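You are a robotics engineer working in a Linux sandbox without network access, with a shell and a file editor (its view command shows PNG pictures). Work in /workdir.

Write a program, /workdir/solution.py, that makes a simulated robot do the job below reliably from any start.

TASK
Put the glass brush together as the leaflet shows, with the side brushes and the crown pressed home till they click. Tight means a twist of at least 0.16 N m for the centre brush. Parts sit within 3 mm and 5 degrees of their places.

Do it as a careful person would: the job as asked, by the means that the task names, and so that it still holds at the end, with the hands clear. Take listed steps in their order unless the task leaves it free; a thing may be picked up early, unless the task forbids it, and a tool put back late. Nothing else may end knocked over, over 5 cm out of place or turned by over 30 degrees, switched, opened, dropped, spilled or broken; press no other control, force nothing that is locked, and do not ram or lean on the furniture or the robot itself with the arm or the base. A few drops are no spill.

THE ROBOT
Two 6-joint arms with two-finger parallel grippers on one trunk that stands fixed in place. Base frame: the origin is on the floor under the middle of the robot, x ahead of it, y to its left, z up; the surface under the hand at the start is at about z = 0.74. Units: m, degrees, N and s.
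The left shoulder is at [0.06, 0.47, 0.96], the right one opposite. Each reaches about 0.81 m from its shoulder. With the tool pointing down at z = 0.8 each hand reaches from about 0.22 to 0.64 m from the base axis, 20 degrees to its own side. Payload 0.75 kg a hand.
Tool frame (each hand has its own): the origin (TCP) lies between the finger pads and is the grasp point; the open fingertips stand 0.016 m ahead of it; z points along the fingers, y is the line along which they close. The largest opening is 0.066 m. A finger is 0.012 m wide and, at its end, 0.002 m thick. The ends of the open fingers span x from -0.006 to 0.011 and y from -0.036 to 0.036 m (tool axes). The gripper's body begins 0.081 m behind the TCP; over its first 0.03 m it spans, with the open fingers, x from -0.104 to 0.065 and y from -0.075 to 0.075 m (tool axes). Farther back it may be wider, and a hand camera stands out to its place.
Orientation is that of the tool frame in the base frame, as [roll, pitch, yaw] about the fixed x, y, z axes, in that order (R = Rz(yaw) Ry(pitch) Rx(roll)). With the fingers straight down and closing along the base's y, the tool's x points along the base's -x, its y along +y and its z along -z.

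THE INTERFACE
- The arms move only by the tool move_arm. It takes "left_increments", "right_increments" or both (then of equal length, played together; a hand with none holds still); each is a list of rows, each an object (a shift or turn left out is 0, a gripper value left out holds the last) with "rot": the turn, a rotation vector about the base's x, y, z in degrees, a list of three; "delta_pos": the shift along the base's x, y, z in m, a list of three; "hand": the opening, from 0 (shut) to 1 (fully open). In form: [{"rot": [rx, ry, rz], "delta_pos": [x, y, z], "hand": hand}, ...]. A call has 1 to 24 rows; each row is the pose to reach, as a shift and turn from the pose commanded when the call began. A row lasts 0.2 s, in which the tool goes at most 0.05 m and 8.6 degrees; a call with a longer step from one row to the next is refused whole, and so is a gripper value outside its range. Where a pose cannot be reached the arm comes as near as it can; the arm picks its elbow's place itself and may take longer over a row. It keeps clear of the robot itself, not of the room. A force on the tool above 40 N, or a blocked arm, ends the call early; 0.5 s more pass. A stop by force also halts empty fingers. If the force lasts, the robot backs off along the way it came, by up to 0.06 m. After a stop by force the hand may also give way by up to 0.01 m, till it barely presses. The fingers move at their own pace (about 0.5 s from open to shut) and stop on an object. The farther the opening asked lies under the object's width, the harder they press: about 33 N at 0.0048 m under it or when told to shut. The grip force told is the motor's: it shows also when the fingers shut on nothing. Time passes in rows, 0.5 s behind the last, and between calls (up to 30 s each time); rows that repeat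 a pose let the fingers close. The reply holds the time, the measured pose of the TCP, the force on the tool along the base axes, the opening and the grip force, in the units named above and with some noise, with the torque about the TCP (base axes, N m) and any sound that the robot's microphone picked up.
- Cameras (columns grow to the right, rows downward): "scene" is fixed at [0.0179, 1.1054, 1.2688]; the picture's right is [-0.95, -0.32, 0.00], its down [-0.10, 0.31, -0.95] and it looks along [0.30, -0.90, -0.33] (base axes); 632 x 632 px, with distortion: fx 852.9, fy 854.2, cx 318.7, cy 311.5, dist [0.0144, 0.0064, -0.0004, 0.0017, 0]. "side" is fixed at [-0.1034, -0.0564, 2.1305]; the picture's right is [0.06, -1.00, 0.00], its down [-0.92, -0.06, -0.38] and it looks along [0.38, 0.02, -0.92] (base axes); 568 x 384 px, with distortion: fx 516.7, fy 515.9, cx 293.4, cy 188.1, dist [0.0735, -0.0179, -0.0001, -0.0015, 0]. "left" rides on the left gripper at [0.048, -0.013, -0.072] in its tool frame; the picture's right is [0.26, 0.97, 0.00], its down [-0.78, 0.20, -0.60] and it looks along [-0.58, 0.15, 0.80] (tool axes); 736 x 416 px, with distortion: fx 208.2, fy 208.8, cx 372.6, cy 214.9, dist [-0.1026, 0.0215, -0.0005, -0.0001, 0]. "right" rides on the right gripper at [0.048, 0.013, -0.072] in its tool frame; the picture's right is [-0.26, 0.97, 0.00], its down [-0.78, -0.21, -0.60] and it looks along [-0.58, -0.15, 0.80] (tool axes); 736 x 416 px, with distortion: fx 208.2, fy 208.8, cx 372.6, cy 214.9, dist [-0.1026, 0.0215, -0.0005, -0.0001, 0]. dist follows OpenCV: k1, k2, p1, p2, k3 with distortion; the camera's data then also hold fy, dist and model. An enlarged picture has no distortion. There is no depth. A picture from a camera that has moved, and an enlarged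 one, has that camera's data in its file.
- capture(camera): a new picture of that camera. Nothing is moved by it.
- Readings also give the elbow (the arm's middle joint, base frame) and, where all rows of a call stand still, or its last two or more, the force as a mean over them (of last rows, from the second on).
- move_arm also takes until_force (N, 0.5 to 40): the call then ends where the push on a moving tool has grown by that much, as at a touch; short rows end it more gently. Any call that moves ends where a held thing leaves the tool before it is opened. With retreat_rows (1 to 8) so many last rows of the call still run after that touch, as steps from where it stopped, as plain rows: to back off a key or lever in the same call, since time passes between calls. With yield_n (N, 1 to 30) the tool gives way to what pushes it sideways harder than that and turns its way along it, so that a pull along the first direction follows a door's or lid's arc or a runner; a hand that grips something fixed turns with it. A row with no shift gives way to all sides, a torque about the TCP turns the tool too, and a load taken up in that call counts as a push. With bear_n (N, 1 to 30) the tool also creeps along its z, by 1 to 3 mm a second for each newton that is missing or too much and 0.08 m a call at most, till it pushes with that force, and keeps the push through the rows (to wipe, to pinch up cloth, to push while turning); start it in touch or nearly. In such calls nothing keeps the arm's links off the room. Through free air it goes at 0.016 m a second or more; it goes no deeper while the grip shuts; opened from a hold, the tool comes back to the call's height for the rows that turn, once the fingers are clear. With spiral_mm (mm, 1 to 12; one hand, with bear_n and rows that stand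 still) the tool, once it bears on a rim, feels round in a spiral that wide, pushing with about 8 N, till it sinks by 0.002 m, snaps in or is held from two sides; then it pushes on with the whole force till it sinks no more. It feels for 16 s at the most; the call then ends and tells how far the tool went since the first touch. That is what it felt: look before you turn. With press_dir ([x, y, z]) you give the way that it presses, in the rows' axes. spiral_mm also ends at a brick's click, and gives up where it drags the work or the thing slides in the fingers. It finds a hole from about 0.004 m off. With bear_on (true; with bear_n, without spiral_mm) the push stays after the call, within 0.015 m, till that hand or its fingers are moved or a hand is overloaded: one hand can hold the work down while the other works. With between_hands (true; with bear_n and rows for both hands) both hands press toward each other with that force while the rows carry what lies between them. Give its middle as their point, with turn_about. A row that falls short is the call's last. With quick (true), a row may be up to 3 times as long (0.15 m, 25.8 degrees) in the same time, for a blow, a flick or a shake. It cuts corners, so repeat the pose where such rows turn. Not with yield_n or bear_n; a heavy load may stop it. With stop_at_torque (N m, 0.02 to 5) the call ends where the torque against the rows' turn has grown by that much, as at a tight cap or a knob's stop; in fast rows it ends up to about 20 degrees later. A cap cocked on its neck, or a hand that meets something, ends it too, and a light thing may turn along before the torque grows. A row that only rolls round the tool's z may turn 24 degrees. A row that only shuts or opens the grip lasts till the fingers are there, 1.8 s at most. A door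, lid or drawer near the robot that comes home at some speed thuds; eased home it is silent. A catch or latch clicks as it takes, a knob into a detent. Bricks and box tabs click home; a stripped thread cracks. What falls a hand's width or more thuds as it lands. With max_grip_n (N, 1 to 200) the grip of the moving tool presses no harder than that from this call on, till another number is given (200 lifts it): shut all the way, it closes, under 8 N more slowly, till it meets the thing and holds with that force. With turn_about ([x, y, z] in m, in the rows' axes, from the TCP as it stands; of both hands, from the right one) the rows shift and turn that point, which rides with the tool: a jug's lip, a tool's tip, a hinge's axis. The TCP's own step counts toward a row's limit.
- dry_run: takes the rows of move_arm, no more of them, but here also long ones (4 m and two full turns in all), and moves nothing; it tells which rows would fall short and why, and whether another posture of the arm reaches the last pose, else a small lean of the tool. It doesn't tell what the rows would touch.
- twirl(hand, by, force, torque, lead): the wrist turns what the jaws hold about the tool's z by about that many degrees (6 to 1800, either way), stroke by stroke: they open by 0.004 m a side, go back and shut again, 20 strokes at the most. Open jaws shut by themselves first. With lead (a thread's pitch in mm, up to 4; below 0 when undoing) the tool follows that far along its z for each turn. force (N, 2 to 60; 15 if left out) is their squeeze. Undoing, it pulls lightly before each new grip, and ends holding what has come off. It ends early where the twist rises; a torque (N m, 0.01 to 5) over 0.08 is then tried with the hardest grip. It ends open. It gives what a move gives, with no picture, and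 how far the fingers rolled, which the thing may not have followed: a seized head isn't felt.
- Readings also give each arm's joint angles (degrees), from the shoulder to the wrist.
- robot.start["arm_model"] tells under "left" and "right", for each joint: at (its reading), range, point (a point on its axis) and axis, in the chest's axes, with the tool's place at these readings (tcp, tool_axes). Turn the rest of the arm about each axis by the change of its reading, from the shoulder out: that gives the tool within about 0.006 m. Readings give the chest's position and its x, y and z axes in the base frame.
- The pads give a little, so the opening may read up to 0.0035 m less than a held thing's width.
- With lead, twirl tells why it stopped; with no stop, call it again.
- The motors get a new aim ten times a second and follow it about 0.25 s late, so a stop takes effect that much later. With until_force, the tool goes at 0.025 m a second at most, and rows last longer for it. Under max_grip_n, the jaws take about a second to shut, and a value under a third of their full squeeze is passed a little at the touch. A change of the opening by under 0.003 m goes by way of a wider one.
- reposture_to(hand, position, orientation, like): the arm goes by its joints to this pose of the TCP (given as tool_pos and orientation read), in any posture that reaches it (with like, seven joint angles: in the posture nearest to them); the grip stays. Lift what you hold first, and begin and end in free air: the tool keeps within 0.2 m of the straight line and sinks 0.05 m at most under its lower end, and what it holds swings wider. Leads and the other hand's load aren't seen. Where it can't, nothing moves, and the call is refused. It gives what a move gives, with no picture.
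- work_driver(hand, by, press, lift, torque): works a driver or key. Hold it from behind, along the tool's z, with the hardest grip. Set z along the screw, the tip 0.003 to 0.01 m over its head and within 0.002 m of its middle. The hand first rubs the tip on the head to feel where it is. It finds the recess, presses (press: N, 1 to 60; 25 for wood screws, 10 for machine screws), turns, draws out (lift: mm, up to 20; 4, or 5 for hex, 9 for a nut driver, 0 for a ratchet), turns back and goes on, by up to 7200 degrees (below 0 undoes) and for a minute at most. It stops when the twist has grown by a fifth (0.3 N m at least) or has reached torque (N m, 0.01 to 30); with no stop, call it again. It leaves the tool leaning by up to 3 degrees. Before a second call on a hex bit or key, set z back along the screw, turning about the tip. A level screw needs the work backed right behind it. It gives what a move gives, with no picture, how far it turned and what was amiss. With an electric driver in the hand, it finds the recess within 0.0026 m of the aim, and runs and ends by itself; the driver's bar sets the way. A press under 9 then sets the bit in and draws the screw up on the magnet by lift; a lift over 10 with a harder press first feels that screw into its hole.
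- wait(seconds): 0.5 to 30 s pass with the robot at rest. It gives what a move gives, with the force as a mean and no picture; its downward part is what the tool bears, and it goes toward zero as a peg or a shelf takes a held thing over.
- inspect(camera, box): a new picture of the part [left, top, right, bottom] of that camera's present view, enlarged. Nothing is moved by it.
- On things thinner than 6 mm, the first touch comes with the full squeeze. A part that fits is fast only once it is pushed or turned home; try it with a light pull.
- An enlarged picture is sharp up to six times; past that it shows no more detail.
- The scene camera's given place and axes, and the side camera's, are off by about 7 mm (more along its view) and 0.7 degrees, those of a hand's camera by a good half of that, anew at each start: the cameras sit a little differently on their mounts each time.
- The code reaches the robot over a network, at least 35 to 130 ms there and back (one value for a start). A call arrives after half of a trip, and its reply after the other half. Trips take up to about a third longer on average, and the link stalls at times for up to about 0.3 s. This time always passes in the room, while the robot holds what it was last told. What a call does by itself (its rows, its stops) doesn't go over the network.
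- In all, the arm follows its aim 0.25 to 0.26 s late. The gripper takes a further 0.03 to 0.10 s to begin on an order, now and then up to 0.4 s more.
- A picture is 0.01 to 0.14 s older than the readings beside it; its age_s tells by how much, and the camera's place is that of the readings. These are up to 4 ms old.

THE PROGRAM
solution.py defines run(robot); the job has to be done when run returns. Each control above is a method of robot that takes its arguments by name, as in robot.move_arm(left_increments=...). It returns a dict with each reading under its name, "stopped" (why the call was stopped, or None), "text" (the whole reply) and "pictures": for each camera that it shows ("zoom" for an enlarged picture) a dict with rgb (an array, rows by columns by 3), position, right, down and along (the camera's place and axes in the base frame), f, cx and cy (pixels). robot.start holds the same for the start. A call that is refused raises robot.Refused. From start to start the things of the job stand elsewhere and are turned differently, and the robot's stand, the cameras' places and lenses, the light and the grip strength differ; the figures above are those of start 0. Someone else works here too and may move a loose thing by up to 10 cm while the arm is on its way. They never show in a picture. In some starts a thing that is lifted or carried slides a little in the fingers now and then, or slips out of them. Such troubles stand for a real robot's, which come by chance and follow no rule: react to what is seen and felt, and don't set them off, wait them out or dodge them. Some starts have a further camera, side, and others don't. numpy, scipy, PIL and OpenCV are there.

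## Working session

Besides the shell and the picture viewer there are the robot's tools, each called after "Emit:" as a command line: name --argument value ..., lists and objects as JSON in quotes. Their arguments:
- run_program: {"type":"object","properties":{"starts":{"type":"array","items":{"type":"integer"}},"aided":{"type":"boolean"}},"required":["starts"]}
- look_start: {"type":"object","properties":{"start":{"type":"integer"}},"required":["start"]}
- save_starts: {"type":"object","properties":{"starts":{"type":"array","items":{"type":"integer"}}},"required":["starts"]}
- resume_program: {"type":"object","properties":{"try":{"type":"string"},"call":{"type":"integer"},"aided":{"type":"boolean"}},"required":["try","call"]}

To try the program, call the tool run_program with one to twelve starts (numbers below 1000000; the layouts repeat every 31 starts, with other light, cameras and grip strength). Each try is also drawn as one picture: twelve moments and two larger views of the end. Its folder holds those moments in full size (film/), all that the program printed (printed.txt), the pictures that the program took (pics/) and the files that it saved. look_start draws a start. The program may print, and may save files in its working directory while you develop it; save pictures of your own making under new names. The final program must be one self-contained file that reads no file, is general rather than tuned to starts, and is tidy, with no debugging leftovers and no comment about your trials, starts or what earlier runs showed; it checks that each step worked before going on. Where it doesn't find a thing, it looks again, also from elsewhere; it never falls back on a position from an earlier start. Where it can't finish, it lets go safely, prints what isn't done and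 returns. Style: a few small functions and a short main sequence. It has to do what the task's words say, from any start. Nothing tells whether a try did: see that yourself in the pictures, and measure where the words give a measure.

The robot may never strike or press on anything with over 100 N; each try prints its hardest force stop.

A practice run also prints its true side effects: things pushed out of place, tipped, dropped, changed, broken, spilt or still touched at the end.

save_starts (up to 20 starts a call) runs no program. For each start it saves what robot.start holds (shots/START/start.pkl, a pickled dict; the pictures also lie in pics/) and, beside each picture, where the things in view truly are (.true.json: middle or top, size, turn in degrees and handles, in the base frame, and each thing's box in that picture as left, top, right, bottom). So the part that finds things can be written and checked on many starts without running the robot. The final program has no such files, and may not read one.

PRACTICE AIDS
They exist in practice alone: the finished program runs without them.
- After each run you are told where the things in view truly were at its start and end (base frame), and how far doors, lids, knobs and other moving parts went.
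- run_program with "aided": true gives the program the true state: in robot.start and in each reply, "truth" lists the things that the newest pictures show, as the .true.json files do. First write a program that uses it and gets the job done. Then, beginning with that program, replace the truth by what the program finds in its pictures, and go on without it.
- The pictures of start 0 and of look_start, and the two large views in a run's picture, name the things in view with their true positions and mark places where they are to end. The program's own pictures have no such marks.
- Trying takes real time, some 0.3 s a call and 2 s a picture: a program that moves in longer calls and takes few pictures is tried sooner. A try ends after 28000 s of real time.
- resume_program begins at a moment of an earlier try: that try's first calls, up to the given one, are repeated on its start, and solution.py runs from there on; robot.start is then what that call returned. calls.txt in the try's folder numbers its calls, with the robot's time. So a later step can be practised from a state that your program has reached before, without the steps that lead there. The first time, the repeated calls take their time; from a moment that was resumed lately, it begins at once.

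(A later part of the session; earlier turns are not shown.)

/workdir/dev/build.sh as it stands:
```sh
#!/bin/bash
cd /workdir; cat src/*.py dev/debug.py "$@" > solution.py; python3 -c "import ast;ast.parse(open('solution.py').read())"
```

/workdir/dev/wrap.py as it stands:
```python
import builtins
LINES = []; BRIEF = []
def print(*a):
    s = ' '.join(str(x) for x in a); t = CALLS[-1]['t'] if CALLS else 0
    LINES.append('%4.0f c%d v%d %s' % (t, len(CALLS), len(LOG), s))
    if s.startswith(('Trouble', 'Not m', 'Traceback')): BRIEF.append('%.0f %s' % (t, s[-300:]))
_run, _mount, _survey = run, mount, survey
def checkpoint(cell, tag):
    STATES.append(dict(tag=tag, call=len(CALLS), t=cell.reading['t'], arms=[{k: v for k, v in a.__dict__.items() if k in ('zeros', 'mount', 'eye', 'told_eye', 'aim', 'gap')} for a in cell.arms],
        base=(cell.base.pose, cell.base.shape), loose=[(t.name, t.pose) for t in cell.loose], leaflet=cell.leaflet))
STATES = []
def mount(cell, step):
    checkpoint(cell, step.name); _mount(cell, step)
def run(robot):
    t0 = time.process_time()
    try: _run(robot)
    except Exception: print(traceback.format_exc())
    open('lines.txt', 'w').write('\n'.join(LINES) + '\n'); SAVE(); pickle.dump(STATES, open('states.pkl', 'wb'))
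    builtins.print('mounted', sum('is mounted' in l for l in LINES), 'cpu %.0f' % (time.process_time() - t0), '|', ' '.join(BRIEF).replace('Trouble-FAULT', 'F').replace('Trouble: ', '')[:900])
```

Emit:
run_program --starts '[16,17,18,19,20,21]'

```text
start 16: the program ran to its end; ended at 1468 s after 499 calls; force stops 0; side effects: none; picture: runs/022_start16/film.png
truly, at the start (base frame, m): brush base middle [0.451, -0.037, 0.763], turned -159.0 degrees; guide ring middle [0.362, -0.479, 0.753], turned 28.0 degrees; centre brush middle [0.419, -0.274, 0.835], turned -94.0 degrees; crown brush middle [0.382, -0.187, 0.759], turned -70.0 degrees; side brush middle [0.352, 0.14, 0.829], turned -86.0 degrees; side brush middle [0.507, 0.212, 0.819], turned -147.0 degrees; side brush middle [0.396, 0.21, 0.771], turned 21.0 degrees; side brush middle [0.391, 0.316, 0.819], turned 95.0 degrees; side brush board middle [0.396, 0.19, 0.753], turned -86.0 degrees; centre brush board middle [0.369, -0.351, 0.752], turned -94.0 degrees; glass brush leaflet middle [0.687, -0.046, 0.873], turned -90.0 degrees
truly, at the end (base frame, m): brush base middle [0.449, -0.031, 0.763], turned -164.0 degrees; guide ring middle [0.45, -0.031, 0.908], turned -164.0 degrees; centre brush middle [0.449, -0.031, 0.857], turned -29.0 degrees; crown brush middle [0.449, -0.031, 0.951], turned 9.0 degrees; side brush middle [0.421, -0.082, 0.843], turned -61.0 degrees; side brush middle [0.399, -0.003, 0.843], turned -145.0 degrees; side brush middle [0.5, -0.06, 0.843], turned 163.0 degrees; side brush middle [0.478, 0.019, 0.843], turned 132.0 degrees; centre brush board middle [0.368, -0.352, 0.752], turned -93.0 degrees; side brush board middle [0.395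, 0.19, 0.753], turned -86.0 degrees
The centre brush is mounted.
The crown is mounted.
The red brush is mounted.
The red brush is mounted.
The blue brush is mounted.
The blue brush is mounted.
The guide ring is mounted.

start 17: the program ran to its end; ended at 1568 s after 613 calls; force stops 0; side effects: none; picture: runs/022_start17/film.png
truly, at the start (base frame, m): brush base middle [0.496, 0.028, 0.763], turned -6.0 degrees; guide ring middle [0.523, -0.276, 0.753], turned -179.0 degrees; centre brush middle [0.559, -0.158, 0.827], turned 96.0 degrees; crown brush middle [0.444, -0.451, 0.757], turned 5.0 degrees; side brush middle [0.441, 0.367, 0.819], turned 124.0 degrees; side brush middle [0.566, 0.23, 0.819], turned 91.0 degrees; side brush middle [0.458, 0.257, 0.771], turned -126.0 degrees; side brush middle [0.529, 0.346, 0.819], turned 101.0 degrees; side brush board middle [0.435, 0.24, 0.753], turned -90.0 degrees; centre brush board middle [0.419, -0.29, 0.752], turned -84.0 degrees; glass brush leaflet middle [0.755, 0.036, 0.873], turned -74.0 degrees
truly, at the end (base frame, m): brush base middle [0.53, 0.038, 0.763], turned -32.0 degrees; guide ring middle [0.53, 0.038, 0.908], turned 148.0 degrees; centre brush middle [0.53, 0.038, 0.857], turned 102.0 degrees; crown brush middle [0.53, 0.038, 0.951], turned 132.0 degrees; side brush middle [0.586, 0.052, 0.843], turned -7.0 degrees; side brush middle [0.517, 0.095, 0.843], turned 51.0 degrees; side brush middle [0.543, -0.018, 0.843], turned -50.0 degrees; side brush middle [0.473, 0.025, 0.843], turned 156.0 degrees; centre brush board middle [0.419, -0.29, 0.752], turned -84.0 degrees; side brush board middle [0.435, 0.24, 0.753], turned -90.0 degrees
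The centre brush is mounted.
The crown is mounted.
The red brush is mounted.
The red brush is mounted.
The blue brush is mounted.
The blue brush is mounted.
The guide ring is mounted.

start 18: the program ran to its end; ended at 1460 s after 547 calls; force stops 0; side effects: none; picture: runs/022_start18/film.png
truly, at the start (base frame, m): brush base middle [0.46, -0.013, 0.763], turned -133.0 degrees; guide ring middle [0.516, -0.357, 0.754], turned 94.0 degrees; centre brush middle [0.383, -0.321, 0.835], turned 137.0 degrees; crown brush middle [0.599, -0.225, 0.759], turned 86.0 degrees; side brush middle [0.545, 0.182, 0.819], turned 52.0 degrees; side brush middle [0.474, 0.353, 0.819], turned -101.0 degrees; side brush middle [0.55, 0.346, 0.819], turned 129.0 degrees; side brush middle [0.548, 0.266, 0.819], turned -58.0 degrees; side brush board middle [0.435, 0.24, 0.753], turned -90.0 degrees; centre brush board middle [0.43, -0.295, 0.752], turned -88.0 degrees
truly, at the end (base frame, m): brush base middle [0.46, -0.013, 0.763], turned -133.0 degrees; guide ring middle [0.46, -0.013, 0.908], turned 137.0 degrees; centre brush middle [0.46, -0.013, 0.857], turned 59.0 degrees; crown brush middle [0.46, -0.013, 0.951], turned 108.0 degrees; side brush middle [0.462, -0.071, 0.843], turned -7.0 degrees; side brush middle [0.518, -0.012, 0.843], turned 124.0 degrees; side brush middle [0.402, -0.015, 0.843], turned 86.0 degrees; side brush middle [0.458, 0.045, 0.843], turned -133.0 degrees; centre brush board middle [0.43, -0.295, 0.752], turned -88.0 degrees; side brush board middle [0.435, 0.24, 0.753], turned -90.0 degrees
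The centre brush is mounted.
The crown is mounted.
The red brush is mounted.
The red brush is mounted.
The blue brush is mounted.
The blue brush is mounted.
The guide ring is mounted.

start 19: the program ran to its end; ended at 1704 s after 628 calls; force stops 0; side effects: none; picture: runs/022_start19/film.png
truly, at the start (base frame, m): brush base middle [0.362, -0.155, 0.763], turned -106.0 degrees; guide ring middle [0.457, -0.529, 0.752], turned -19.0 degrees; centre brush middle [0.565, -0.267, 0.767], turned -20.0 degrees; crown brush middle [0.316, -0.422, 0.767], turned -81.0 degrees; side brush middle [0.517, -0.106, 0.763], turned 12.0 degrees; side brush middle [0.363, 0.203, 0.819], turned 66.0 degrees; side brush middle [0.393, 0.119, 0.771], turned -38.0 degrees; side brush middle [0.574, 0.028, 0.763], turned -49.0 degrees; side brush board middle [0.402, 0.079, 0.753], turned -91.0 degrees; centre brush board middle [0.368, -0.454, 0.752], turned -81.0 degrees; glass brush leaflet middle [0.701, -0.2, 0.873], turned -100.0 degrees
truly, at the end (base frame, m): brush base middle [0.362, -0.156, 0.763], turned -107.0 degrees; guide ring middle [0.457, -0.529, 0.752], turned -19.0 degrees; centre brush middle [0.362, -0.156, 0.857], turned -33.0 degrees; crown brush middle [0.362, -0.156, 0.951], turned -38.0 degrees; side brush middle [0.39, -0.207, 0.843], turned 121.0 degrees; side brush middle [0.363, 0.203, 0.819], turned 66.0 degrees; side brush middle [0.364, 0.08, 0.771], turned 81.0 degrees; side brush middle [0.574, 0.028, 0.763], turned -49.0 degrees; centre brush board middle [0.368, -0.454, 0.752], turned -81.0 degrees
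The centre brush is mounted.
The crown is mounted.
The red brush is mounted.
Trouble: no hand could get at the red brush.
Trouble: the left arm was stopped: stopped in row 9 (left hand): the held thing left the tool; the commanded pose is now the measured one.
Trouble: no hand could get at the red brush.
Trouble: no hand could get at the red brush.
Trouble: no hand could get at the red brush.
Trouble: no hand could get at the red brush.
Not mounted: red brush, blue brush, blue brush, guide ring

start 20: the program ran to its end; ended at 699 s after 267 calls; force stops 0; side effects: none; picture: runs/022_start20/film.png
truly, at the start (base frame, m): brush base middle [0.452, -0.023, 0.763], turned -92.0 degrees; guide ring middle [0.415, -0.388, 0.754], turned 123.0 degrees; centre brush middle [0.574, -0.172, 0.827], turned 144.0 degrees; crown brush middle [0.408, -0.135, 0.757], turned 169.0 degrees; side brush middle [0.409, 0.134, 0.819], turned -72.0 degrees; side brush middle [0.466, 0.227, 0.771], turned -75.0 degrees; side brush middle [0.58, 0.171, 0.819], turned -86.0 degrees; side brush middle [0.474, 0.37, 0.819], turned -2.0 degrees; side brush board middle [0.435, 0.24, 0.753], turned -90.0 degrees; centre brush board middle [0.435, -0.29, 0.752], turned -90.0 degrees
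truly, at the end (base frame, m): brush base middle [0.439, -0.033, 0.763], turned -84.0 degrees; guide ring middle [0.415, -0.388, 0.754], turned 123.0 degrees; centre brush middle [0.439, -0.033, 0.857], turned 161.0 degrees; crown brush middle [0.408, -0.135, 0.757], turned 169.0 degrees; side brush middle [0.409, 0.134, 0.819], turned -72.0 degrees; side brush middle [0.466, 0.227, 0.771], turned -75.0 degrees; side brush middle [0.58, 0.171, 0.819], turned -86.0 degrees; side brush middle [0.474, 0.37, 0.819], turned -2.0 degrees; centre brush board middle [0.435, -0.29, 0.752], turned -90.0 degrees; side brush board middle [0.435, 0.24, 0.753], turned -90.0 degrees
Trouble: the fingers missed the centre brush.
Trouble: row 1 steps farther than a row can; nothing moved.
Trouble: row 1 steps farther than a row can; nothing moved.
Trouble: row 5 steps farther than a row can; nothing moved.
Trouble: row 5 steps farther than a row can; nothing moved.
Trouble: row 5 steps farther than a row can; nothing moved.
Not mounted: centre brush, crown, red brush, red brush, blue brush, blue brush, guide ring
Trouble: row 5 steps farther than a row can; nothing moved.
Trouble: row 5 steps farther than a row can; nothing moved.
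Trouble: row 5 steps farther than a row can; nothing moved.

start 21: the program ran to its end; ended at 1551 s after 579 calls; force stops 0; side effects: none; picture: runs/022_start21/film.png
truly, at the start (base frame, m): brush base middle [0.48, -0.029, 0.763], turned -160.0 degrees; guide ring middle [0.46, -0.394, 0.752], turned 26.0 degrees; centre brush middle [0.454, -0.232, 0.835], turned -57.0 degrees; crown brush middle [0.572, -0.258, 0.759], turned -121.0 degrees; side brush middle [0.438, 0.216, 0.771], turned 155.0 degrees; side brush middle [0.356, 0.167, 0.771], turned -158.0 degrees; side brush middle [0.532, 0.215, 0.819], turned -21.0 degrees; side brush middle [0.383, 0.384, 0.819], turned 148.0 degrees; centre brush board middle [0.398, -0.29, 0.752], turned -88.0 degrees; side brush board middle [0.434, 0.243, 0.753], turned -93.0 degrees
truly, at the end (base frame, m): brush base middle [0.481, -0.028, 0.763], turned -160.0 degrees; guide ring middle [0.481, -0.028, 0.908], turned 20.0 degrees; centre brush middle [0.481, -0.028, 0.857], turned -114.0 degrees; crown brush middle [0.481, -0.028, 0.951], turned -128.0 degrees; side brush middle [0.457, -0.081, 0.843], turned 96.0 degrees; side brush middle [0.534, -0.052, 0.843], turned 52.0 degrees; side brush middle [0.428, -0.004, 0.843], turned -21.0 degrees; side brush middle [0.505, 0.024, 0.843], turned -157.0 degrees; centre brush board middle [0.398, -0.29, 0.752], turned -88.0 degrees; side brush board middle [0.434, 0.243, 0.753], turned -93.0 degrees
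The centre brush is mounted.
The crown is mounted.
The red brush is mounted.
The red brush is mounted.
The blue brush is mounted.
The blue brush is mounted.
The guide ring is mounted.
```

```bash
cd /workdir; ls runs/022_start20 runs/022_start20/pics | head -30; tail -40 runs/022_start20/calls.txt | cut -c1-200; cmp solution.py dev/final_022.py && echo same
```

```text
runs/022_start20:
calls.txt
film
film.png
pics
printed.txt
solution.py

runs/022_start20/pics:
000_left.json
000_left.png
000_right.json
000_right.png
000_scene.json
000_scene.png
000_side.json
000_side.png
010_left.json
010_left.png
017_right.json
017_right.png
023_zoom.json
023_zoom.png
027_zoom.json
027_zoom.png
033_zoom.json
033_zoom.png
037_zoom.json
037_zoom.png
043_zoom.json
220 591.0 s move_arm
221 592.8 s move_arm
222 594.5 s move_arm
223 595.9 s move_arm
224 597.2 s move_arm
225 599.7 s move_arm
226 600.5 s move_arm
227 606.0 s move_arm
228 607.0 s move_arm
229 610.8 s move_arm
230 610.8 s capture
231 616.3 s move_arm
232 618.1 s move_arm
233 618.1 s capture
234 623.8 s move_arm
235 624.7 s move_arm
236 624.8 s capture
237 630.4 s move_arm
238 632.1 s move_arm
239 632.2 s capture
240 637.6 s move_arm
241 642.2 s move_arm
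242 647.2 s move_arm
243 647.2 s capture
244 648.8 s move_arm
245 649.5 s move_arm
246 649.6 s capture
247 651.1 s move_arm
248 656.4 s move_arm
249 661.8 s move_arm
250 665.2 s move_arm
251 665.2 s capture
252 670.6 s move_arm
253 675.6 s move_arm
254 675.7 s capture
255 681.1 s move_arm
256 685.5 s move_arm
257 691.3 s move_arm
258 696.9 s move_arm
259 697.8 s move_arm
same
```

View /workdir/runs/022_start20/film.png

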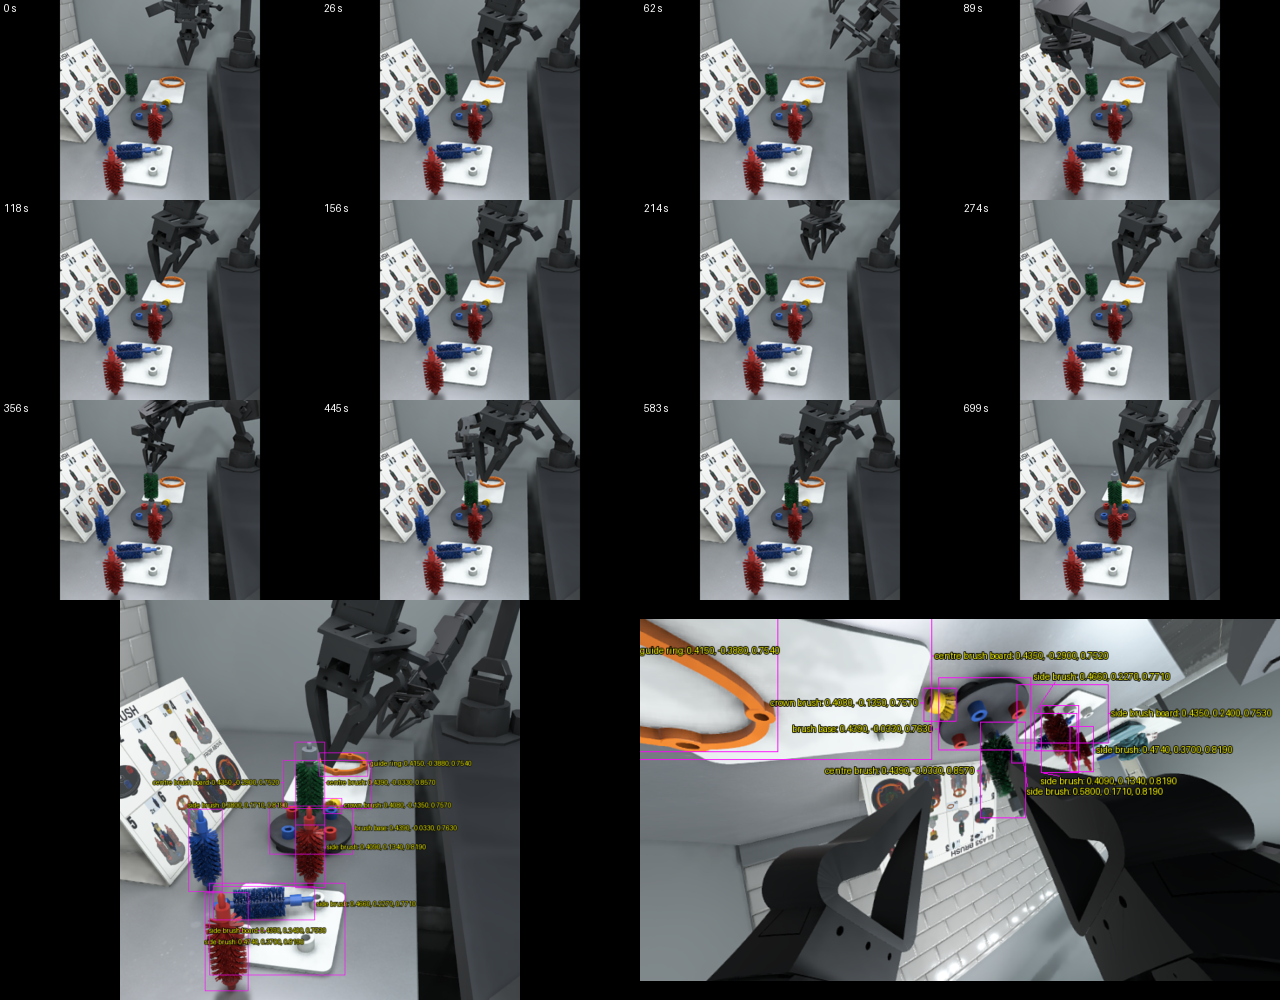

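View /workdir/runs/022_start19/film.png

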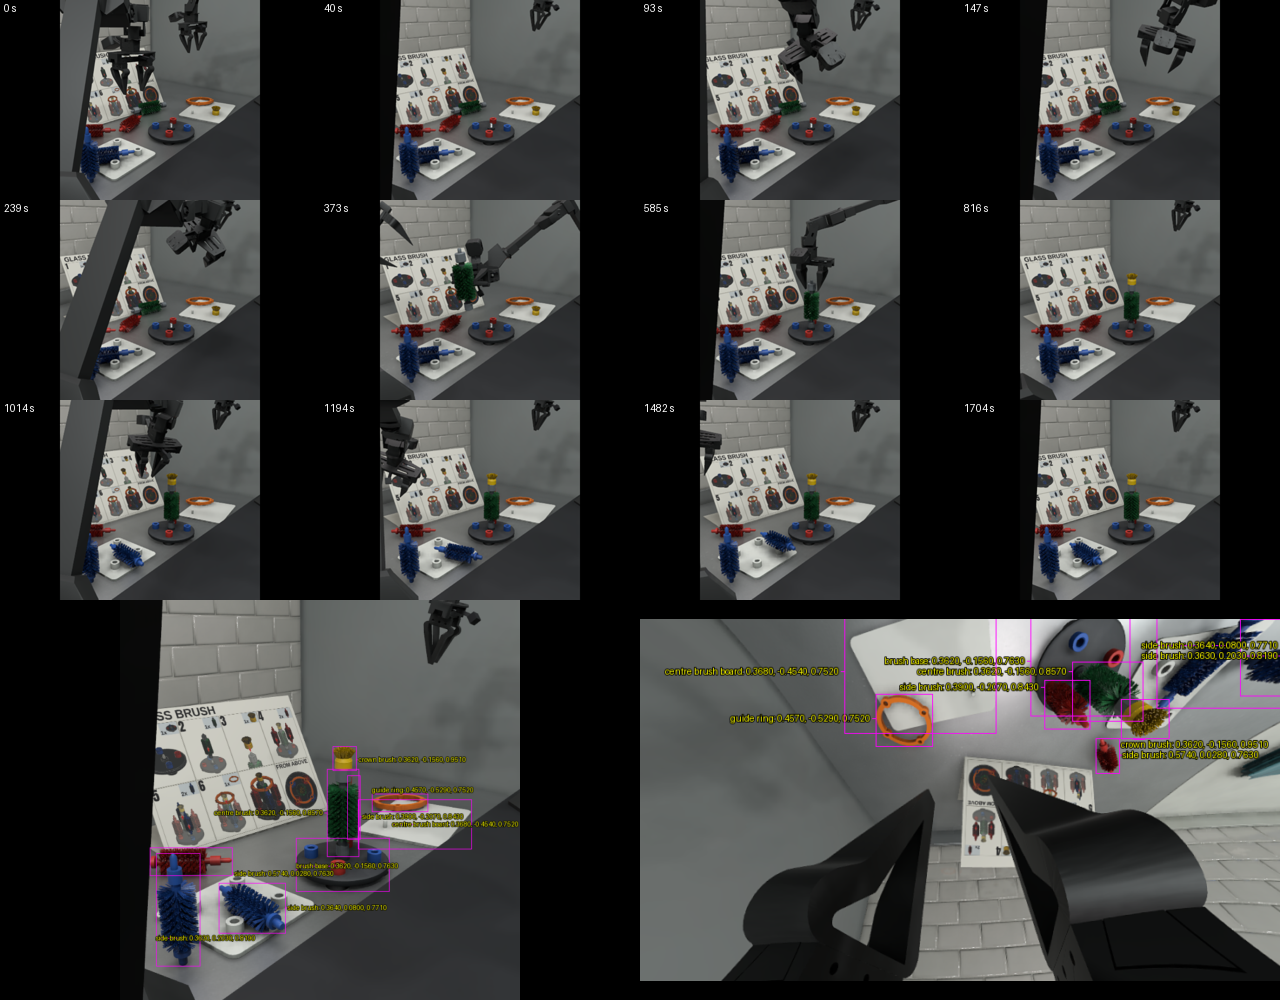

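View /workdir/runs/022_start17/film.png

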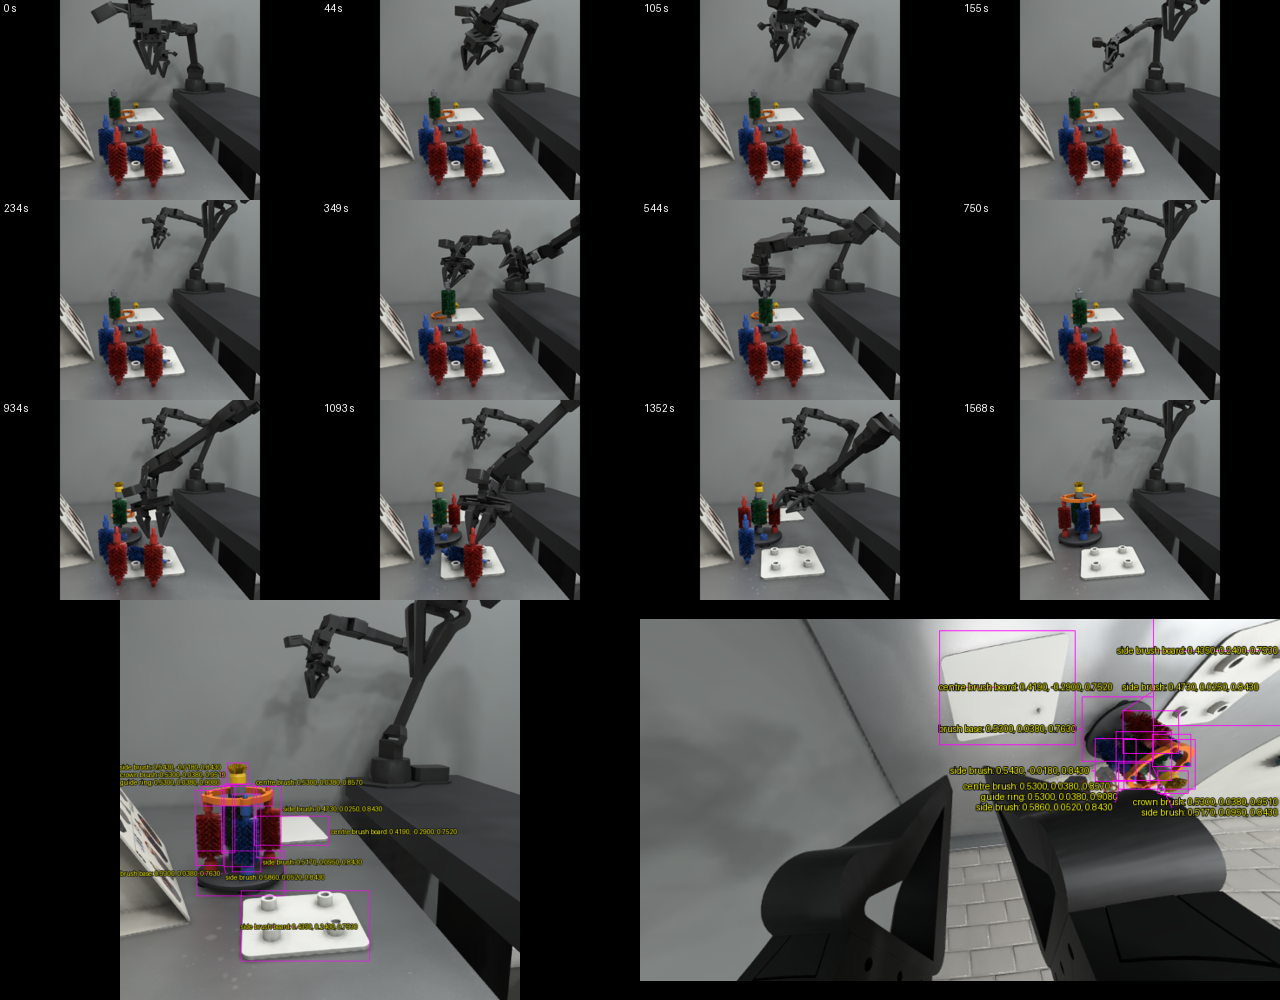

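```bash
cd /workdir && dev/build.sh dev/wrap.py
```

```text
(no output)
```

Emit:
run_program --starts '[17,19,20]' --aided true

```text
start 17: the program ran to its end; ended at 1643 s after 681 calls; force stops 1, the hardest at 40 N; side effects: none; picture: runs/023_start17/film.png
truly, at the start (base frame, m): brush base middle [0.496, 0.028, 0.763], turned -6.0 degrees; guide ring middle [0.523, -0.276, 0.753], turned -179.0 degrees; centre brush middle [0.559, -0.158, 0.827], turned 96.0 degrees; crown brush middle [0.444, -0.451, 0.757], turned 5.0 degrees; side brush middle [0.441, 0.367, 0.819], turned 124.0 degrees; side brush middle [0.566, 0.23, 0.819], turned 91.0 degrees; side brush middle [0.458, 0.257, 0.771], turned -126.0 degrees; side brush middle [0.529, 0.346, 0.819], turned 101.0 degrees; side brush board middle [0.435, 0.24, 0.753], turned -90.0 degrees; centre brush board middle [0.419, -0.29, 0.752], turned -84.0 degrees; glass brush leaflet middle [0.755, 0.036, 0.873], turned -74.0 degrees
truly, at the end (base frame, m): brush base middle [0.528, 0.033, 0.763], turned -28.0 degrees; guide ring middle [0.523, -0.276, 0.753], turned -179.0 degrees; centre brush middle [0.528, 0.033, 0.861], turned 64.0 degrees; crown brush middle [0.528, 0.033, 0.955], turned 141.0 degrees; side brush middle [0.441, 0.367, 0.819], turned 124.0 degrees; side brush middle [0.566, 0.23, 0.819], turned 91.0 degrees; side brush middle [0.458, 0.257, 0.771], turned -126.0 degrees; side brush middle [0.529, 0.346, 0.819], turned 101.0 degrees; centre brush board middle [0.419, -0.29, 0.752], turned -84.0 degrees; side brush board middle [0.435, 0.24, 0.753], turned -90.0 degrees
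mounted 1 cpu 110 | 901 the crown is not on its seat. 1042 the crown is not on its seat. 1187 the crown is not on its seat. 1333 the crown is not on its seat. 1471 the crown is not on its seat. 1633 the crown is not on its seat. 1633 Not mounted: crown, red brush, red brush, blue brush, blue brush, guide ring

start 19: the program ran to its end; ended at 1690 s after 636 calls; force stops 0; side effects: none; picture: runs/023_start19/film.png
truly, at the start (base frame, m): brush base middle [0.362, -0.155, 0.763], turned -106.0 degrees; guide ring middle [0.457, -0.529, 0.752], turned -19.0 degrees; centre brush middle [0.565, -0.267, 0.767], turned -20.0 degrees; crown brush middle [0.316, -0.422, 0.767], turned -81.0 degrees; side brush middle [0.517, -0.106, 0.763], turned 12.0 degrees; side brush middle [0.363, 0.203, 0.819], turned 66.0 degrees; side brush middle [0.393, 0.119, 0.771], turned -38.0 degrees; side brush middle [0.574, 0.028, 0.763], turned -49.0 degrees; side brush board middle [0.402, 0.079, 0.753], turned -91.0 degrees; centre brush board middle [0.368, -0.454, 0.752], turned -81.0 degrees; glass brush leaflet middle [0.701, -0.2, 0.873], turned -100.0 degrees
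truly, at the end (base frame, m): brush base middle [0.362, -0.157, 0.763], turned -113.0 degrees; guide ring middle [0.457, -0.529, 0.752], turned -19.0 degrees; centre brush middle [0.362, -0.157, 0.857], turned 71.0 degrees; crown brush middle [0.362, -0.157, 0.951], turned -36.0 degrees; side brush middle [0.383, -0.211, 0.843], turned 120.0 degrees; side brush middle [0.363, 0.203, 0.819], turned 66.0 degrees; side brush middle [0.4, 0.0, 0.784], turned 123.0 degrees; side brush middle [0.574, 0.028, 0.763], turned -49.0 degrees; centre brush board middle [0.368, -0.454, 0.752], turned -81.0 degrees
mounted 3 cpu 122 | 977 no hand could get at the red brush. 1125 no hand could get at the red brush. 1270 no hand could get at the red brush. 1401 no hand could get at the red brush. 1542 no hand could get at the red brush. 1679 no hand could get at the red brush. 1679 Not mounted: red brush, blue brush, blue brush, guide ring

start 20: the program ran to its end; ended at 1466 s after 570 calls; force stops 0; side effects: none; picture: runs/023_start20/film.png
truly, at the start (base frame, m): brush base middle [0.452, -0.023, 0.763], turned -92.0 degrees; guide ring middle [0.415, -0.388, 0.754], turned 123.0 degrees; centre brush middle [0.574, -0.172, 0.827], turned 144.0 degrees; crown brush middle [0.408, -0.135, 0.757], turned 169.0 degrees; side brush middle [0.409, 0.134, 0.819], turned -72.0 degrees; side brush middle [0.466, 0.227, 0.771], turned -75.0 degrees; side brush middle [0.58, 0.171, 0.819], turned -86.0 degrees; side brush middle [0.474, 0.37, 0.819], turned -2.0 degrees; side brush board middle [0.435, 0.24, 0.753], turned -90.0 degrees; centre brush board middle [0.435, -0.29, 0.752], turned -90.0 degrees
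truly, at the end (base frame, m): brush base middle [0.448, -0.018, 0.763], turned -96.0 degrees; guide ring middle [0.448, -0.018, 0.908], turned -97.0 degrees; centre brush middle [0.448, -0.018, 0.857], turned 145.0 degrees; crown brush middle [0.448, -0.018, 0.951], turned 110.0 degrees; side brush middle [0.484, -0.063, 0.843], turned -27.0 degrees; side brush middle [0.403, -0.054, 0.843], turned -141.0 degrees; side brush middle [0.493, 0.019, 0.843], turned -137.0 degrees; side brush middle [0.412, 0.028, 0.843], turned -41.0 degrees; centre brush board middle [0.435, -0.29, 0.752], turned -90.0 degrees; side brush board middle [0.437, 0.237, 0.753], turned -91.0 degrees
mounted 7 cpu 93 |
```

```bash
cd /workdir; sed -n '/strokes/,/crown is not/p' runs/023_start17/lines.txt | grep -v miss | cut -c1-150 | head -80
```

```text
 403 c108 v15 strokes left 30 14
 413 c111 v15  see base 1 mid [-0.4  0.5  0.7] rot [ 0.1  0.1 -0. ] s0.76 n327
 423 c115 v16   stroke 93.60000000000001 M [-0.16, 0.11, 0.11] F [-20.1  19.4   9.3] [ 2.5  2.6 -0.7] False
 430 c118 v16  see base 1 mid [1.8 0.3 0. ] rot [-0.   0.  -1.2] s0.76 n415
 439 c121 v17   stroke 93.60000000000001 M [-0.25, 0.07, 0.19] F [-17.3  18.    8.5] [ 1.9  2.7 -0.3] False
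 446 c124 v17  see base 1 mid [ 1.1  0.6 -0.2] rot [ 0.  0. -1.] s0.74 n381
 455 c129 v18   stroke 93.60000000000001 M [-0.31, 0.17, 0.19] F [-19.7  18.1  10.2] [3.6 2.9 0. ] True
 462 c132 v18  see base 1 mid [2.9 1.3 0.2] rot [-0.  -0.1 -2. ] s0.72 n420
 466 c135 v19    tighten M 0.09 F [  6.2 -13.3   9.9] [ 0.1  0.1 -0.2 -0.2 -0.2  0.7] w28.6
 468 c136 v19    tighten M 0.05 F [ 0.5 -3.5  6.2] [-0.   0.2 -0.2  0.  -0.2  0.3] w28.6
 469 c137 v19    tighten M 0.12 F [  4.4 -11.2  10.4] [-0.   0.1  0.  -0.  -0.4  0.4] w28.6
 471 c138 v19    tighten M 0.10 F [  5.7 -10.9   8.9] [ 0.   0.  -0.  -0.2 -0.3  0.6] w28.6
 472 c139 v19    tighten M 0.09 F [  6.3 -10.9  10.1] [ 0.   0.1 -0.2 -0.1 -0.1  0.4] w28.6
 474 c140 v19    tighten M 0.08 F [  6.7 -13.    8.7] [ 0.   0.2 -0.3 -0.2 -0.1  0.6] w28.5
 475 c141 v19    tighten M 0.06 F [  5.2 -11.4   9.2] [ 0.1  0.2 -0.4 -0.4  0.1  0.8] w28.5
 476 c142 v19    tighten M 0.09 F [  5.7 -10.8   9. ] [ 0.  -0.   0.1 -0.2 -0.4  0.5] w28.5
 478 c143 v19    tighten M 0.08 F [ 2.3 -6.5  5. ] [ 0.   0.1 -0.2 -0.3 -0.1  0.7] w28.5
 479 c144 v19    tighten M 0.11 F [ 3.  -6.7  6.6] [ 0.   0.   0.  -0.2 -0.3  0.6] w28.5
 481 c145 v19    tighten M 0.06 F [ 3.5 -5.1  6.2] [ 0.   0.   0.1 -0.3 -0.3  0.7] w28.5
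 482 c146 v19    tighten M 0.08 F [ 2.5 -6.   5.5] [ 0.  -0.   0.2 -0.1 -0.4  0.6] w28.5
 484 c147 v19    tighten M 0.09 F [ 3.  -6.1  7.9] [ 0.  -0.   0.2 -0.1 -0.4  0.5] w28.5
 485 c148 v19    tighten M 0.08 F [ 2.9 -6.5  7.1] [ 0.   0.   0.  -0.2 -0.3  0.6] w28.5
 486 c149 v19    tighten M 0.21 F [ 4.5 -8.2  8. ] [ 0.1 -0.3  0.6 -0.4 -1.   1.1] w28.6
 488 c150 v19    tighten M 0.05 F [ 3.9 -9.1  8.8] [-0.  -0.1  0.4 -0.1 -0.6  0.3] w28.5
 489 c151 v19    tighten M 0.07 F [  6.6 -11.2   8.1] [-0.   0.   0.1 -0.2 -0.3  0.5] w28.5
 491 c152 v19    tighten M 0.07 F [  7.4 -11.3   8.9] [-0.1  0.1 -0.1 -0.1 -0.2  0.3] w28.5
 492 c153 v19    tighten M 0.16 F [ 6.  -9.3 10.6] [ 0.1  0.1 -0.2 -0.6 -0.   1.1] w28.5
 494 c154 v19    tighten M 0.24 F [ 0.6 -2.1 10.5] [ 0.1 -0.   0.1 -0.7 -0.4  1.2] w28.5
 495 c155 v19    tighten M 0.10 F [ 3.9 -6.8  7.6] [ 0.  -0.1  0.3 -0.5 -0.5  0.9] w28.6
 496 c156 v19    tighten M 0.05 F [ 4.9 -8.6  8.7] [-0.1 -0.1  0.3 -0.2 -0.4  0.3] w28.5
 498 c157 v19    tighten M 0.17 F [ 3.8 -7.1  6.9] [-0.  -0.1  0.3 -0.5 -0.6  0.8] w28.5
 499 c158 v19    tighten M 0.09 F [-2.7  2.3  3.3] [-0.   0.2 -0.3 -0.5  0.2  0.7] w28.6
 499 c158 v19   stroke 28.8 M [-0.21, -0.11, 0.03] F [-2.7  2.3  3.3] [0.9 1.5 0.4] False
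 504 c161 v19  see base 1 mid [ 0.9 -0.3 -0.3] rot [ 0.1  0.1 -0.4] s0.76 n393
 515 c165 v20   stroke 93.60000000000001 M [-0.07, 0.22, 0.22] F [-15.5  17.7  12.2] [6.  3.8 0.4] True
 521 c168 v20  see base 1 mid [5.6 2.1 0. ] rot [-0.  -0.1 -4. ] s0.74 n376
 529 c173 v21    tighten M 0.12 F [  6.4 -15.9  10.9] [-0.1  0.   0.3  0.3 -0.5  0. ] w28.6
 530 c174 v21    tighten M 0.09 F [  7.4 -15.1  10.5] [-0.1  0.2 -0.   0.2 -0.3  0.2] w28.6
 532 c175 v21    tighten M 0.08 F [  3.9 -13.6  11.5] [-0.1 -0.1  0.5  0.3 -0.7  0.1] w28.6
 533 c176 v21    tighten M 0.14 F [-5.6  1.6  6.5] [-0.1  0.   0.2  0.1 -0.4  0.3] w28.6
 535 c177 v21    tighten M 0.13 F [  5.7 -13.4  11.1] [-0.1  0.   0.2  0.3 -0.5  0.2] w28.6
 536 c178 v21    tighten M 0.12 F [-0.2 -4.1  6.9] [-0.   0.2 -0.2 -0.2 -0.1  0.7] w28.6
 538 c179 v21    tighten M 0.08 F [  3.9 -13.   10.4] [-0.   0.   0.2 -0.  -0.4  0.4] w28.6
 539 c180 v21    tighten M 0.10 F [  4.7 -13.2  10.5] [-0.1 -0.1  0.4  0.2 -0.6  0.2] w28.6
 540 c181 v21    tighten M 0.07 F [  6.2 -15.1   9.7] [ 0.   0.3 -0.5 -0.3  0.2  0.7] w28.6
 542 c182 v21    tighten M 0.20 F [-5.1 -1.7 14.3] [-0.  -0.   0.2 -0.1 -0.4  0.6] w28.6
 543 c183 v21    tighten M 0.14 F [  5.3 -13.3  10.2] [ 0.  -0.1  0.3 -0.2 -0.6  0.8] w28.6
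 545 c184 v21    tighten M 0.08 F [  4.2 -12.6  10.1] [-0.1 -0.1  0.4 -0.1 -0.5  0.5] w28.6
 546 c185 v21    tighten M 0.11 F [-6.4  3.   3.9] [-0.   0.   0.2 -0.1 -0.5  0.5] w28.6
 548 c186 v21    tighten M 0.18 F [  3.8 -11.4  10.2] [ 0.1 -0.1  0.3 -0.6 -0.5  1.3] w28.6
 549 c187 v21    tighten M 0.16 F [  5.1 -12.5   9.3] [ 0.1 -0.   0.2 -0.3 -0.5  0.8] w28.6
 550 c188 v21    tighten M 0.17 F [  5.2 -12.7   9.8] [ 0.2  0.1 -0.  -0.9 -0.2  1.6] w28.6
 552 c189 v21    tighten M 0.18 F [  5.  -12.6  10. ] [ 0.1  0.   0.1 -0.7 -0.4  1.1] w28.6
 553 c190 v21    tighten M 0.18 F [  4.8 -12.2  10.1] [ 0.1 -0.1  0.5 -0.7 -0.7  1.3] w28.6
 555 c191 v21    tighten M 0.11 F [-0.8 -4.4  7.5] [ 0.1  0.   0.1 -0.6 -0.3  1. ] w28.6
 556 c192 v21    tighten M 0.08 F [-1.4 -2.8  6.1] [ 0.1 -0.1  0.5 -0.6 -0.8  1. ] w28.6
 557 c193 v21    tighten M 0.04 F [  4.3 -10.5   9.6] [ 0.1  0.1 -0.1 -0.6 -0.2  1. ] w28.6
 559 c194 v21    tighten M 0.14 F [ 1.3 -8.2 14.4] [ 0.1  0.   0.1 -0.8 -0.3  1.3] w28.6
 560 c195 v21    tighten M 0.21 F [  5.7 -12.2  10.5] [ 0.1  0.3 -0.5 -0.9  0.3  1.3] w28.6
 562 c196 v21    tighten M 0.22 F [-12.    7.9  16.6] [ 0.1  0.1 -0.1 -1.2 -0.   1.8] w28.6
 562 c196 v21   stroke 28.8 M [0.12, 0.46, 0.19] F [-12.    7.9  16.6] [1.1 1.  0.9] False
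 566 c199 v21  see base 1 mid [ 0.2 -0.5  0.4] rot [ 0.   0.1 -0.1] s0.72 n415
 577 c204 v22   stroke 93.60000000000001 M [-0.15, 0.48, 0.19] F [-17.7  20.4  14.3] [6.3 5.4 0.3] True
 583 c207 v22  see base 1 mid [ 6.3  1.5 -0.4] rot [-0.1 -0.  -4.1] s0.71 n423
 591 c212 v23    tighten M 0.18 F [-12.9  10.9  21.1] [ 0.1 -0.1  0.5 -0.2 -0.8  0.5] w28.6
 592 c213 v23    tighten M 0.12 F [  4.6 -11.8  12.5] [ 0.1 -0.   0.3 -0.3 -0.8  0.5] w28.6
 594 c214 v23    tighten M 0.07 F [  4.  -10.7  12.9] [ 0.1 -0.1  0.5 -0.2 -0.9  0.4] w28.6
 595 c215 v23    tighten M 0.04 F [  4.7 -11.4  12.8] [ 0.1 -0.1  0.5 -0.2 -0.9  0.5] w28.6
 597 c216 v23    tighten M 0.06 F [  3.4 -10.4  12.9] [ 0.  -0.3  0.9 -0.1 -1.1  0.3] w28.6
 598 c217 v23    tighten M 0.07 F [  4.5 -10.1  13.5] [ 0.1  0.4 -0.4 -0.4 -0.1  0.6] w28.6
 600 c218 v23    tighten M 0.23 F [-14.4  14.4  14.9] [ 0.1 -0.1  0.5 -0.5 -0.9  0.9] w28.6
 601 c219 v23    tighten M 0.04 F [  4.5 -10.8  12.8] [ 0.   0.1  0.2 -0.3 -0.5  0.2] w28.6
 602 c220 v23    tighten M 0.05 F [ 4.  -9.7 13.8] [ 0.   0.   0.3 -0.3 -0.7  0.5] w28.6
 604 c221 v23    tighten M 0.18 F [ 5.9 -9.8 11.3] [ 0.1 -0.1  0.6 -0.3 -1.   0.7] w28.6
 605 c222 v23    tighten M 0.18 F [ 3.1 -8.3 14.4] [ 0.2 -0.1  0.5 -0.7 -1.   1.3] w28.6
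 607 c223 v23    tighten M 0.15 F [  3.9 -10.6  12.4] [ 0.1  0.   0.2 -0.4 -0.7  0.6] w28.6
 608 c224 v23    tighten M 0.21 F [ 1.4 -5.6 12. ] [ 0.2  0.3 -0.4 -1.  -0.2  1.5] w28.6
 609 c225 v23    tighten M 0.22 F [-6.9  4.2 18.8] [ 0.1 -0.   0.3 -0.8 -0.6  1.3] w28.6
 611 c226 v23    tighten M 0.12 F [ 3.5 -8.3 13. ] [ 0.1  0.1  0.2 -0.7 -0.6  1. ] w28.6
 612 c227 v23    tighten M 0.21 F [ 3.9 -8.  12.1] [ 0.1  0.   0.2 -0.9 -0.6  1.4] w28.6
```

```bash
cd /workdir && sed -n '/strokes/,/is mounted/p' runs/023_start20/lines.txt | cut -c1-150 | head -50; sed -n '165,222p' runs/022_start20/calls.txt | tr '\n' ';' | sed 's/ s move_arm//g'
```

```text
 403 c100 v15 strokes right 30 19
 422 c105 v15  see base 1 mid [-0.2 -0.4  0.6] rot [ 0.1  0.2 -0. ] s0.74 n365
 436 c109 v16   stroke 129.6 M [-0.01, -0.15, 0.22] F [ -8.2 -14.5   6.4] [-0.3  0.4  0.2] False
 443 c112 v16  see base 1 mid [0.  0.4 0.3] rot [-0.1 -0.1 -0. ] s0.68 n381
 455 c117 v17   stroke 129.6 M [0.35, 0.11, 0.2] F [-13.1 -18.7   5.8] [-2.8  3.4 -1.4] False
 462 c120 v17  see base 1 mid [-1.5  2.3 -0.2] rot [-0.   0.2 -2.1] s0.73 n387
 473 c125 v18   stroke 129.6 M [0.17, -0.02, 0.22] F [-10.  -17.4   5.4] [-0.4  0.6 -2.5] False
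 481 c128 v18  see base 1 mid [ 0.5 -0.   0.1] rot [-0.  0.  0.] s0.67 n389
 491 c133 v19   stroke 129.6 M [0.15, -0.16, 0.19] F [-12.3 -20.3   5.4] [-0.2  0.7 -2.7] False
 498 c136 v19  see base 1 mid [-0.1  0.1  0. ] rot [ 0.  -0.1 -0.9] s0.69 n378
 510 c141 v20   stroke 129.6 M [0.35, 0.12, 0.24] F [-11.9 -15.8   6.5] [-2.3  2.1  0. ] False
 517 c144 v20  see base 1 mid [-1.   1.3 -0. ] rot [ 0.   0.  -1.1] s0.70 n387
 527 c147 v21   stroke 129.6 M [0.05, 0.04, 0.21] F [ -9.1 -17.8   5.8] [-0.5  0.8 -1.7] False
 534 c150 v21  see base 1 mid [ 0.   0.1 -0.1] rot [ 0.  -0.1 -0. ] s0.70 n383
 546 c154 v22   stroke 129.6 M [-0.04, -0.13, 0.26] F [ -9.5 -16.1   8.9] [-0.6  0.7  0.3] True
 553 c157 v22  see base 1 mid [-0.   0.1  0.1] rot [ 0.   0.2 -0.2] s0.70 n386
 560 c162 v23    tighten M 0.16 F [12.4  7.3  9.3] [ 0.1 -0.3  1.4  0.  -1.2  0.6] w28.8
 562 c163 v23    tighten M 0.14 F [12.9  8.1 10.2] [ 0.1 -0.1  1.  -0.2 -0.9  0.7] w28.8
 563 c164 v23    tighten M 0.19 F [7.7 3.  7.2] [ 0.2 -0.1  0.9 -0.3 -0.9  0.6] w28.8
 564 c165 v23    tighten M 0.01 F [12.2  7.2  9.9] [ 0.1  0.1  0.6 -0.  -0.6  0.2] w28.8
 566 c166 v23    tighten M 0.13 F [12.4  7.2  9.9] [ 0.1 -0.2  1.1 -0.2 -1.   0.6] w28.8
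 567 c167 v23    tighten M 0.06 F [-14.2 -12.1  -0.5] [ 0.1  0.5 -0.1 -0.2 -0.   0.2] w28.8
 568 c168 v23    tighten M 0.11 F [ -8.6 -11.   11.8] [ 0.2  0.1  0.5 -0.4 -0.5  0.5] w28.8
 570 c169 v23    tighten M -0.15 F [15.  11.7  9.2] [ 0.2  0.6 -0.6 -0.5  0.3  0.3] w28.8
 571 c170 v23    tighten M 0.16 F [-0.3 -3.  15.3] [ 0.3  0.2  0.1 -0.8 -0.3  0.8] w28.8
 572 c171 v23    tighten M -0.10 F [14.9 11.2  8.6] [ 0.2  0.8 -0.9 -0.7  0.6  0.4] w28.8
 574 c172 v23    tighten M -0.01 F [ 7.4  1.9 19.5] [ 0.3  0.4 -0.3 -0.7  0.1  0.7] w28.8
 575 c173 v23    tighten M 0.13 F [8.  5.7 9.5] [ 0.3  0.2  0.1 -0.9 -0.4  1.3] w28.8
 577 c174 v23    tighten M 0.08 F [12.8 11.8  6.9] [ 0.3  0.5 -0.5 -0.8  0.2  0.9] w28.8
 578 c175 v23    tighten M 0.08 F [ 4.4 -0.2 16.5] [ 0.2  0.   0.5 -0.6 -0.6  0.5] w28.8
 579 c176 v23    tighten M -0.08 F [12.4  7.4  7.4] [ 0.2  0.4 -0.2 -0.5  0.   0.2] w28.8
 581 c177 v23    tighten M 0.05 F [ 5.9  0.7 15.5] [ 0.2  0.2  0.1 -0.6 -0.3  0.4] w28.8
 582 c178 v23    tighten M -0.07 F [12.4  7.7  8.4] [ 0.2  0.4 -0.1 -0.5 -0.   0.3] w28.8
 583 c179 v23    tighten M 0.07 F [ 7.2  2.6 15.3] [ 0.3  0.2  0.3 -0.7 -0.4  0.8] w28.8
 585 c180 v23    tighten M 0.11 F [6.2 3.3 7.4] [ 0.2 -0.1  0.7 -0.5 -0.9  0.8] w28.8
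 586 c181 v23    tighten M 0.05 F [3.5 0.5 5.9] [ 0.3  0.2  0.1 -0.7 -0.3  0.8] w28.8
 588 c182 v23    tighten M -0.00 F [ 7.2  3.3 12.1] [ 0.3  0.2  0.1 -0.7 -0.2  0.7] w28.8
 589 c183 v23    tighten M 0.00 F [ 9.2  6.8 10.1] [ 0.3  0.5 -0.4 -0.9  0.3  0.8] w28.8
 590 c184 v23    tighten M -0.04 F [ 3.8 -1.8 18.5] [ 0.3  0.3 -0.1 -0.9  0.   0.9] w28.8
 592 c185 v23    tighten M -0.06 F [ 8.3  4.2 15.3] [ 0.2  0.6 -0.5 -0.9  0.4  0.6] w28.8
 593 c186 v23    tighten M -0.01 F [ 3.9 -1.9 19.6] [ 0.2  0.3 -0.1 -0.8  0.1  0.7] w28.8
 594 c187 v23    tighten M 0.09 F [ 0.9 -3.5 17.1] [ 0.3  0.1  0.4 -1.  -0.5  1.3] w28.8
 594 c187 v23   stroke 28.8 M [-0.21, 0.16, 0.19] F [ 0.9 -3.5 17.1] [0.8 0.1 3.9] False
 599 c190 v23  see base 1 mid [ 0.3  0.2 -0. ] rot [-0.  -0.1  0.2] s0.71 n385
 611 c195 v24   stroke 129.6 M [0.12, -0.05, 0.22] F [ -9.4 -18.2   5.1] [-0.4  1.1 -0.1] False
 618 c198 v24  see base 1 mid [-0.1  0.5 -0. ] rot [ 0.  -0.  -0.4] s0.72 n387
 628 c203 v25   stroke 50.4 M [0.07, -0.53, -0.28] F [-8.  -7.6  0.3] [-0.8  0.  -2.3] stopped in row 8 (ri
 633 c206 v25  see base 1 mid [-1.1 -0.8 -0.1] rot [0.  0.1 1.2] s0.73 n362
 641 c211 v26    tighten M 0.21 F [13.2 10.2  9.6] [-0.   0.2  0.7 -0.1 -0.7  0.8] w28.6
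 643 c212 v26    tighten M 0.17 F [12.8  7.8  9.5] [ 0.   0.2  0.6 -0.2 -0.6  0.9] w28.6
165 472.3;166 477.3;167 477.4 s inspect;168 479.0;169 480.4;170 481.8;171 483.1;172 488.7;173 489.7;174 491.0;175 496.1;176 496.1 s inspect;177 497.8;178 499.4;179 500.7;180 502.1;181 509.6;182 510.6;183 512.0;184 516.9;185 517.0 s inspect;186 518.8;187 520.2;188 521.5;189 522.9;190 528.5;191 529.4;192 530.8;193 535.8;194 535.8 s inspect;195 537.6;196 539.0;197 546.2;198 547.1;199 548.5;200 553.5;201 553.6 s inspect;202 555.3;203 556.6;204 558.0;205 559.3;206 564.1;207 565.1;208 566.4;209 571.5;210 571.6 s inspect;211 573.2;212 574.8;213 576.2;214 577.5;215 582.0;216 582.9;217 584.3;218 588.9;219 588.9 s inspect;220 591.0;221 592.8;222 594.5;
```

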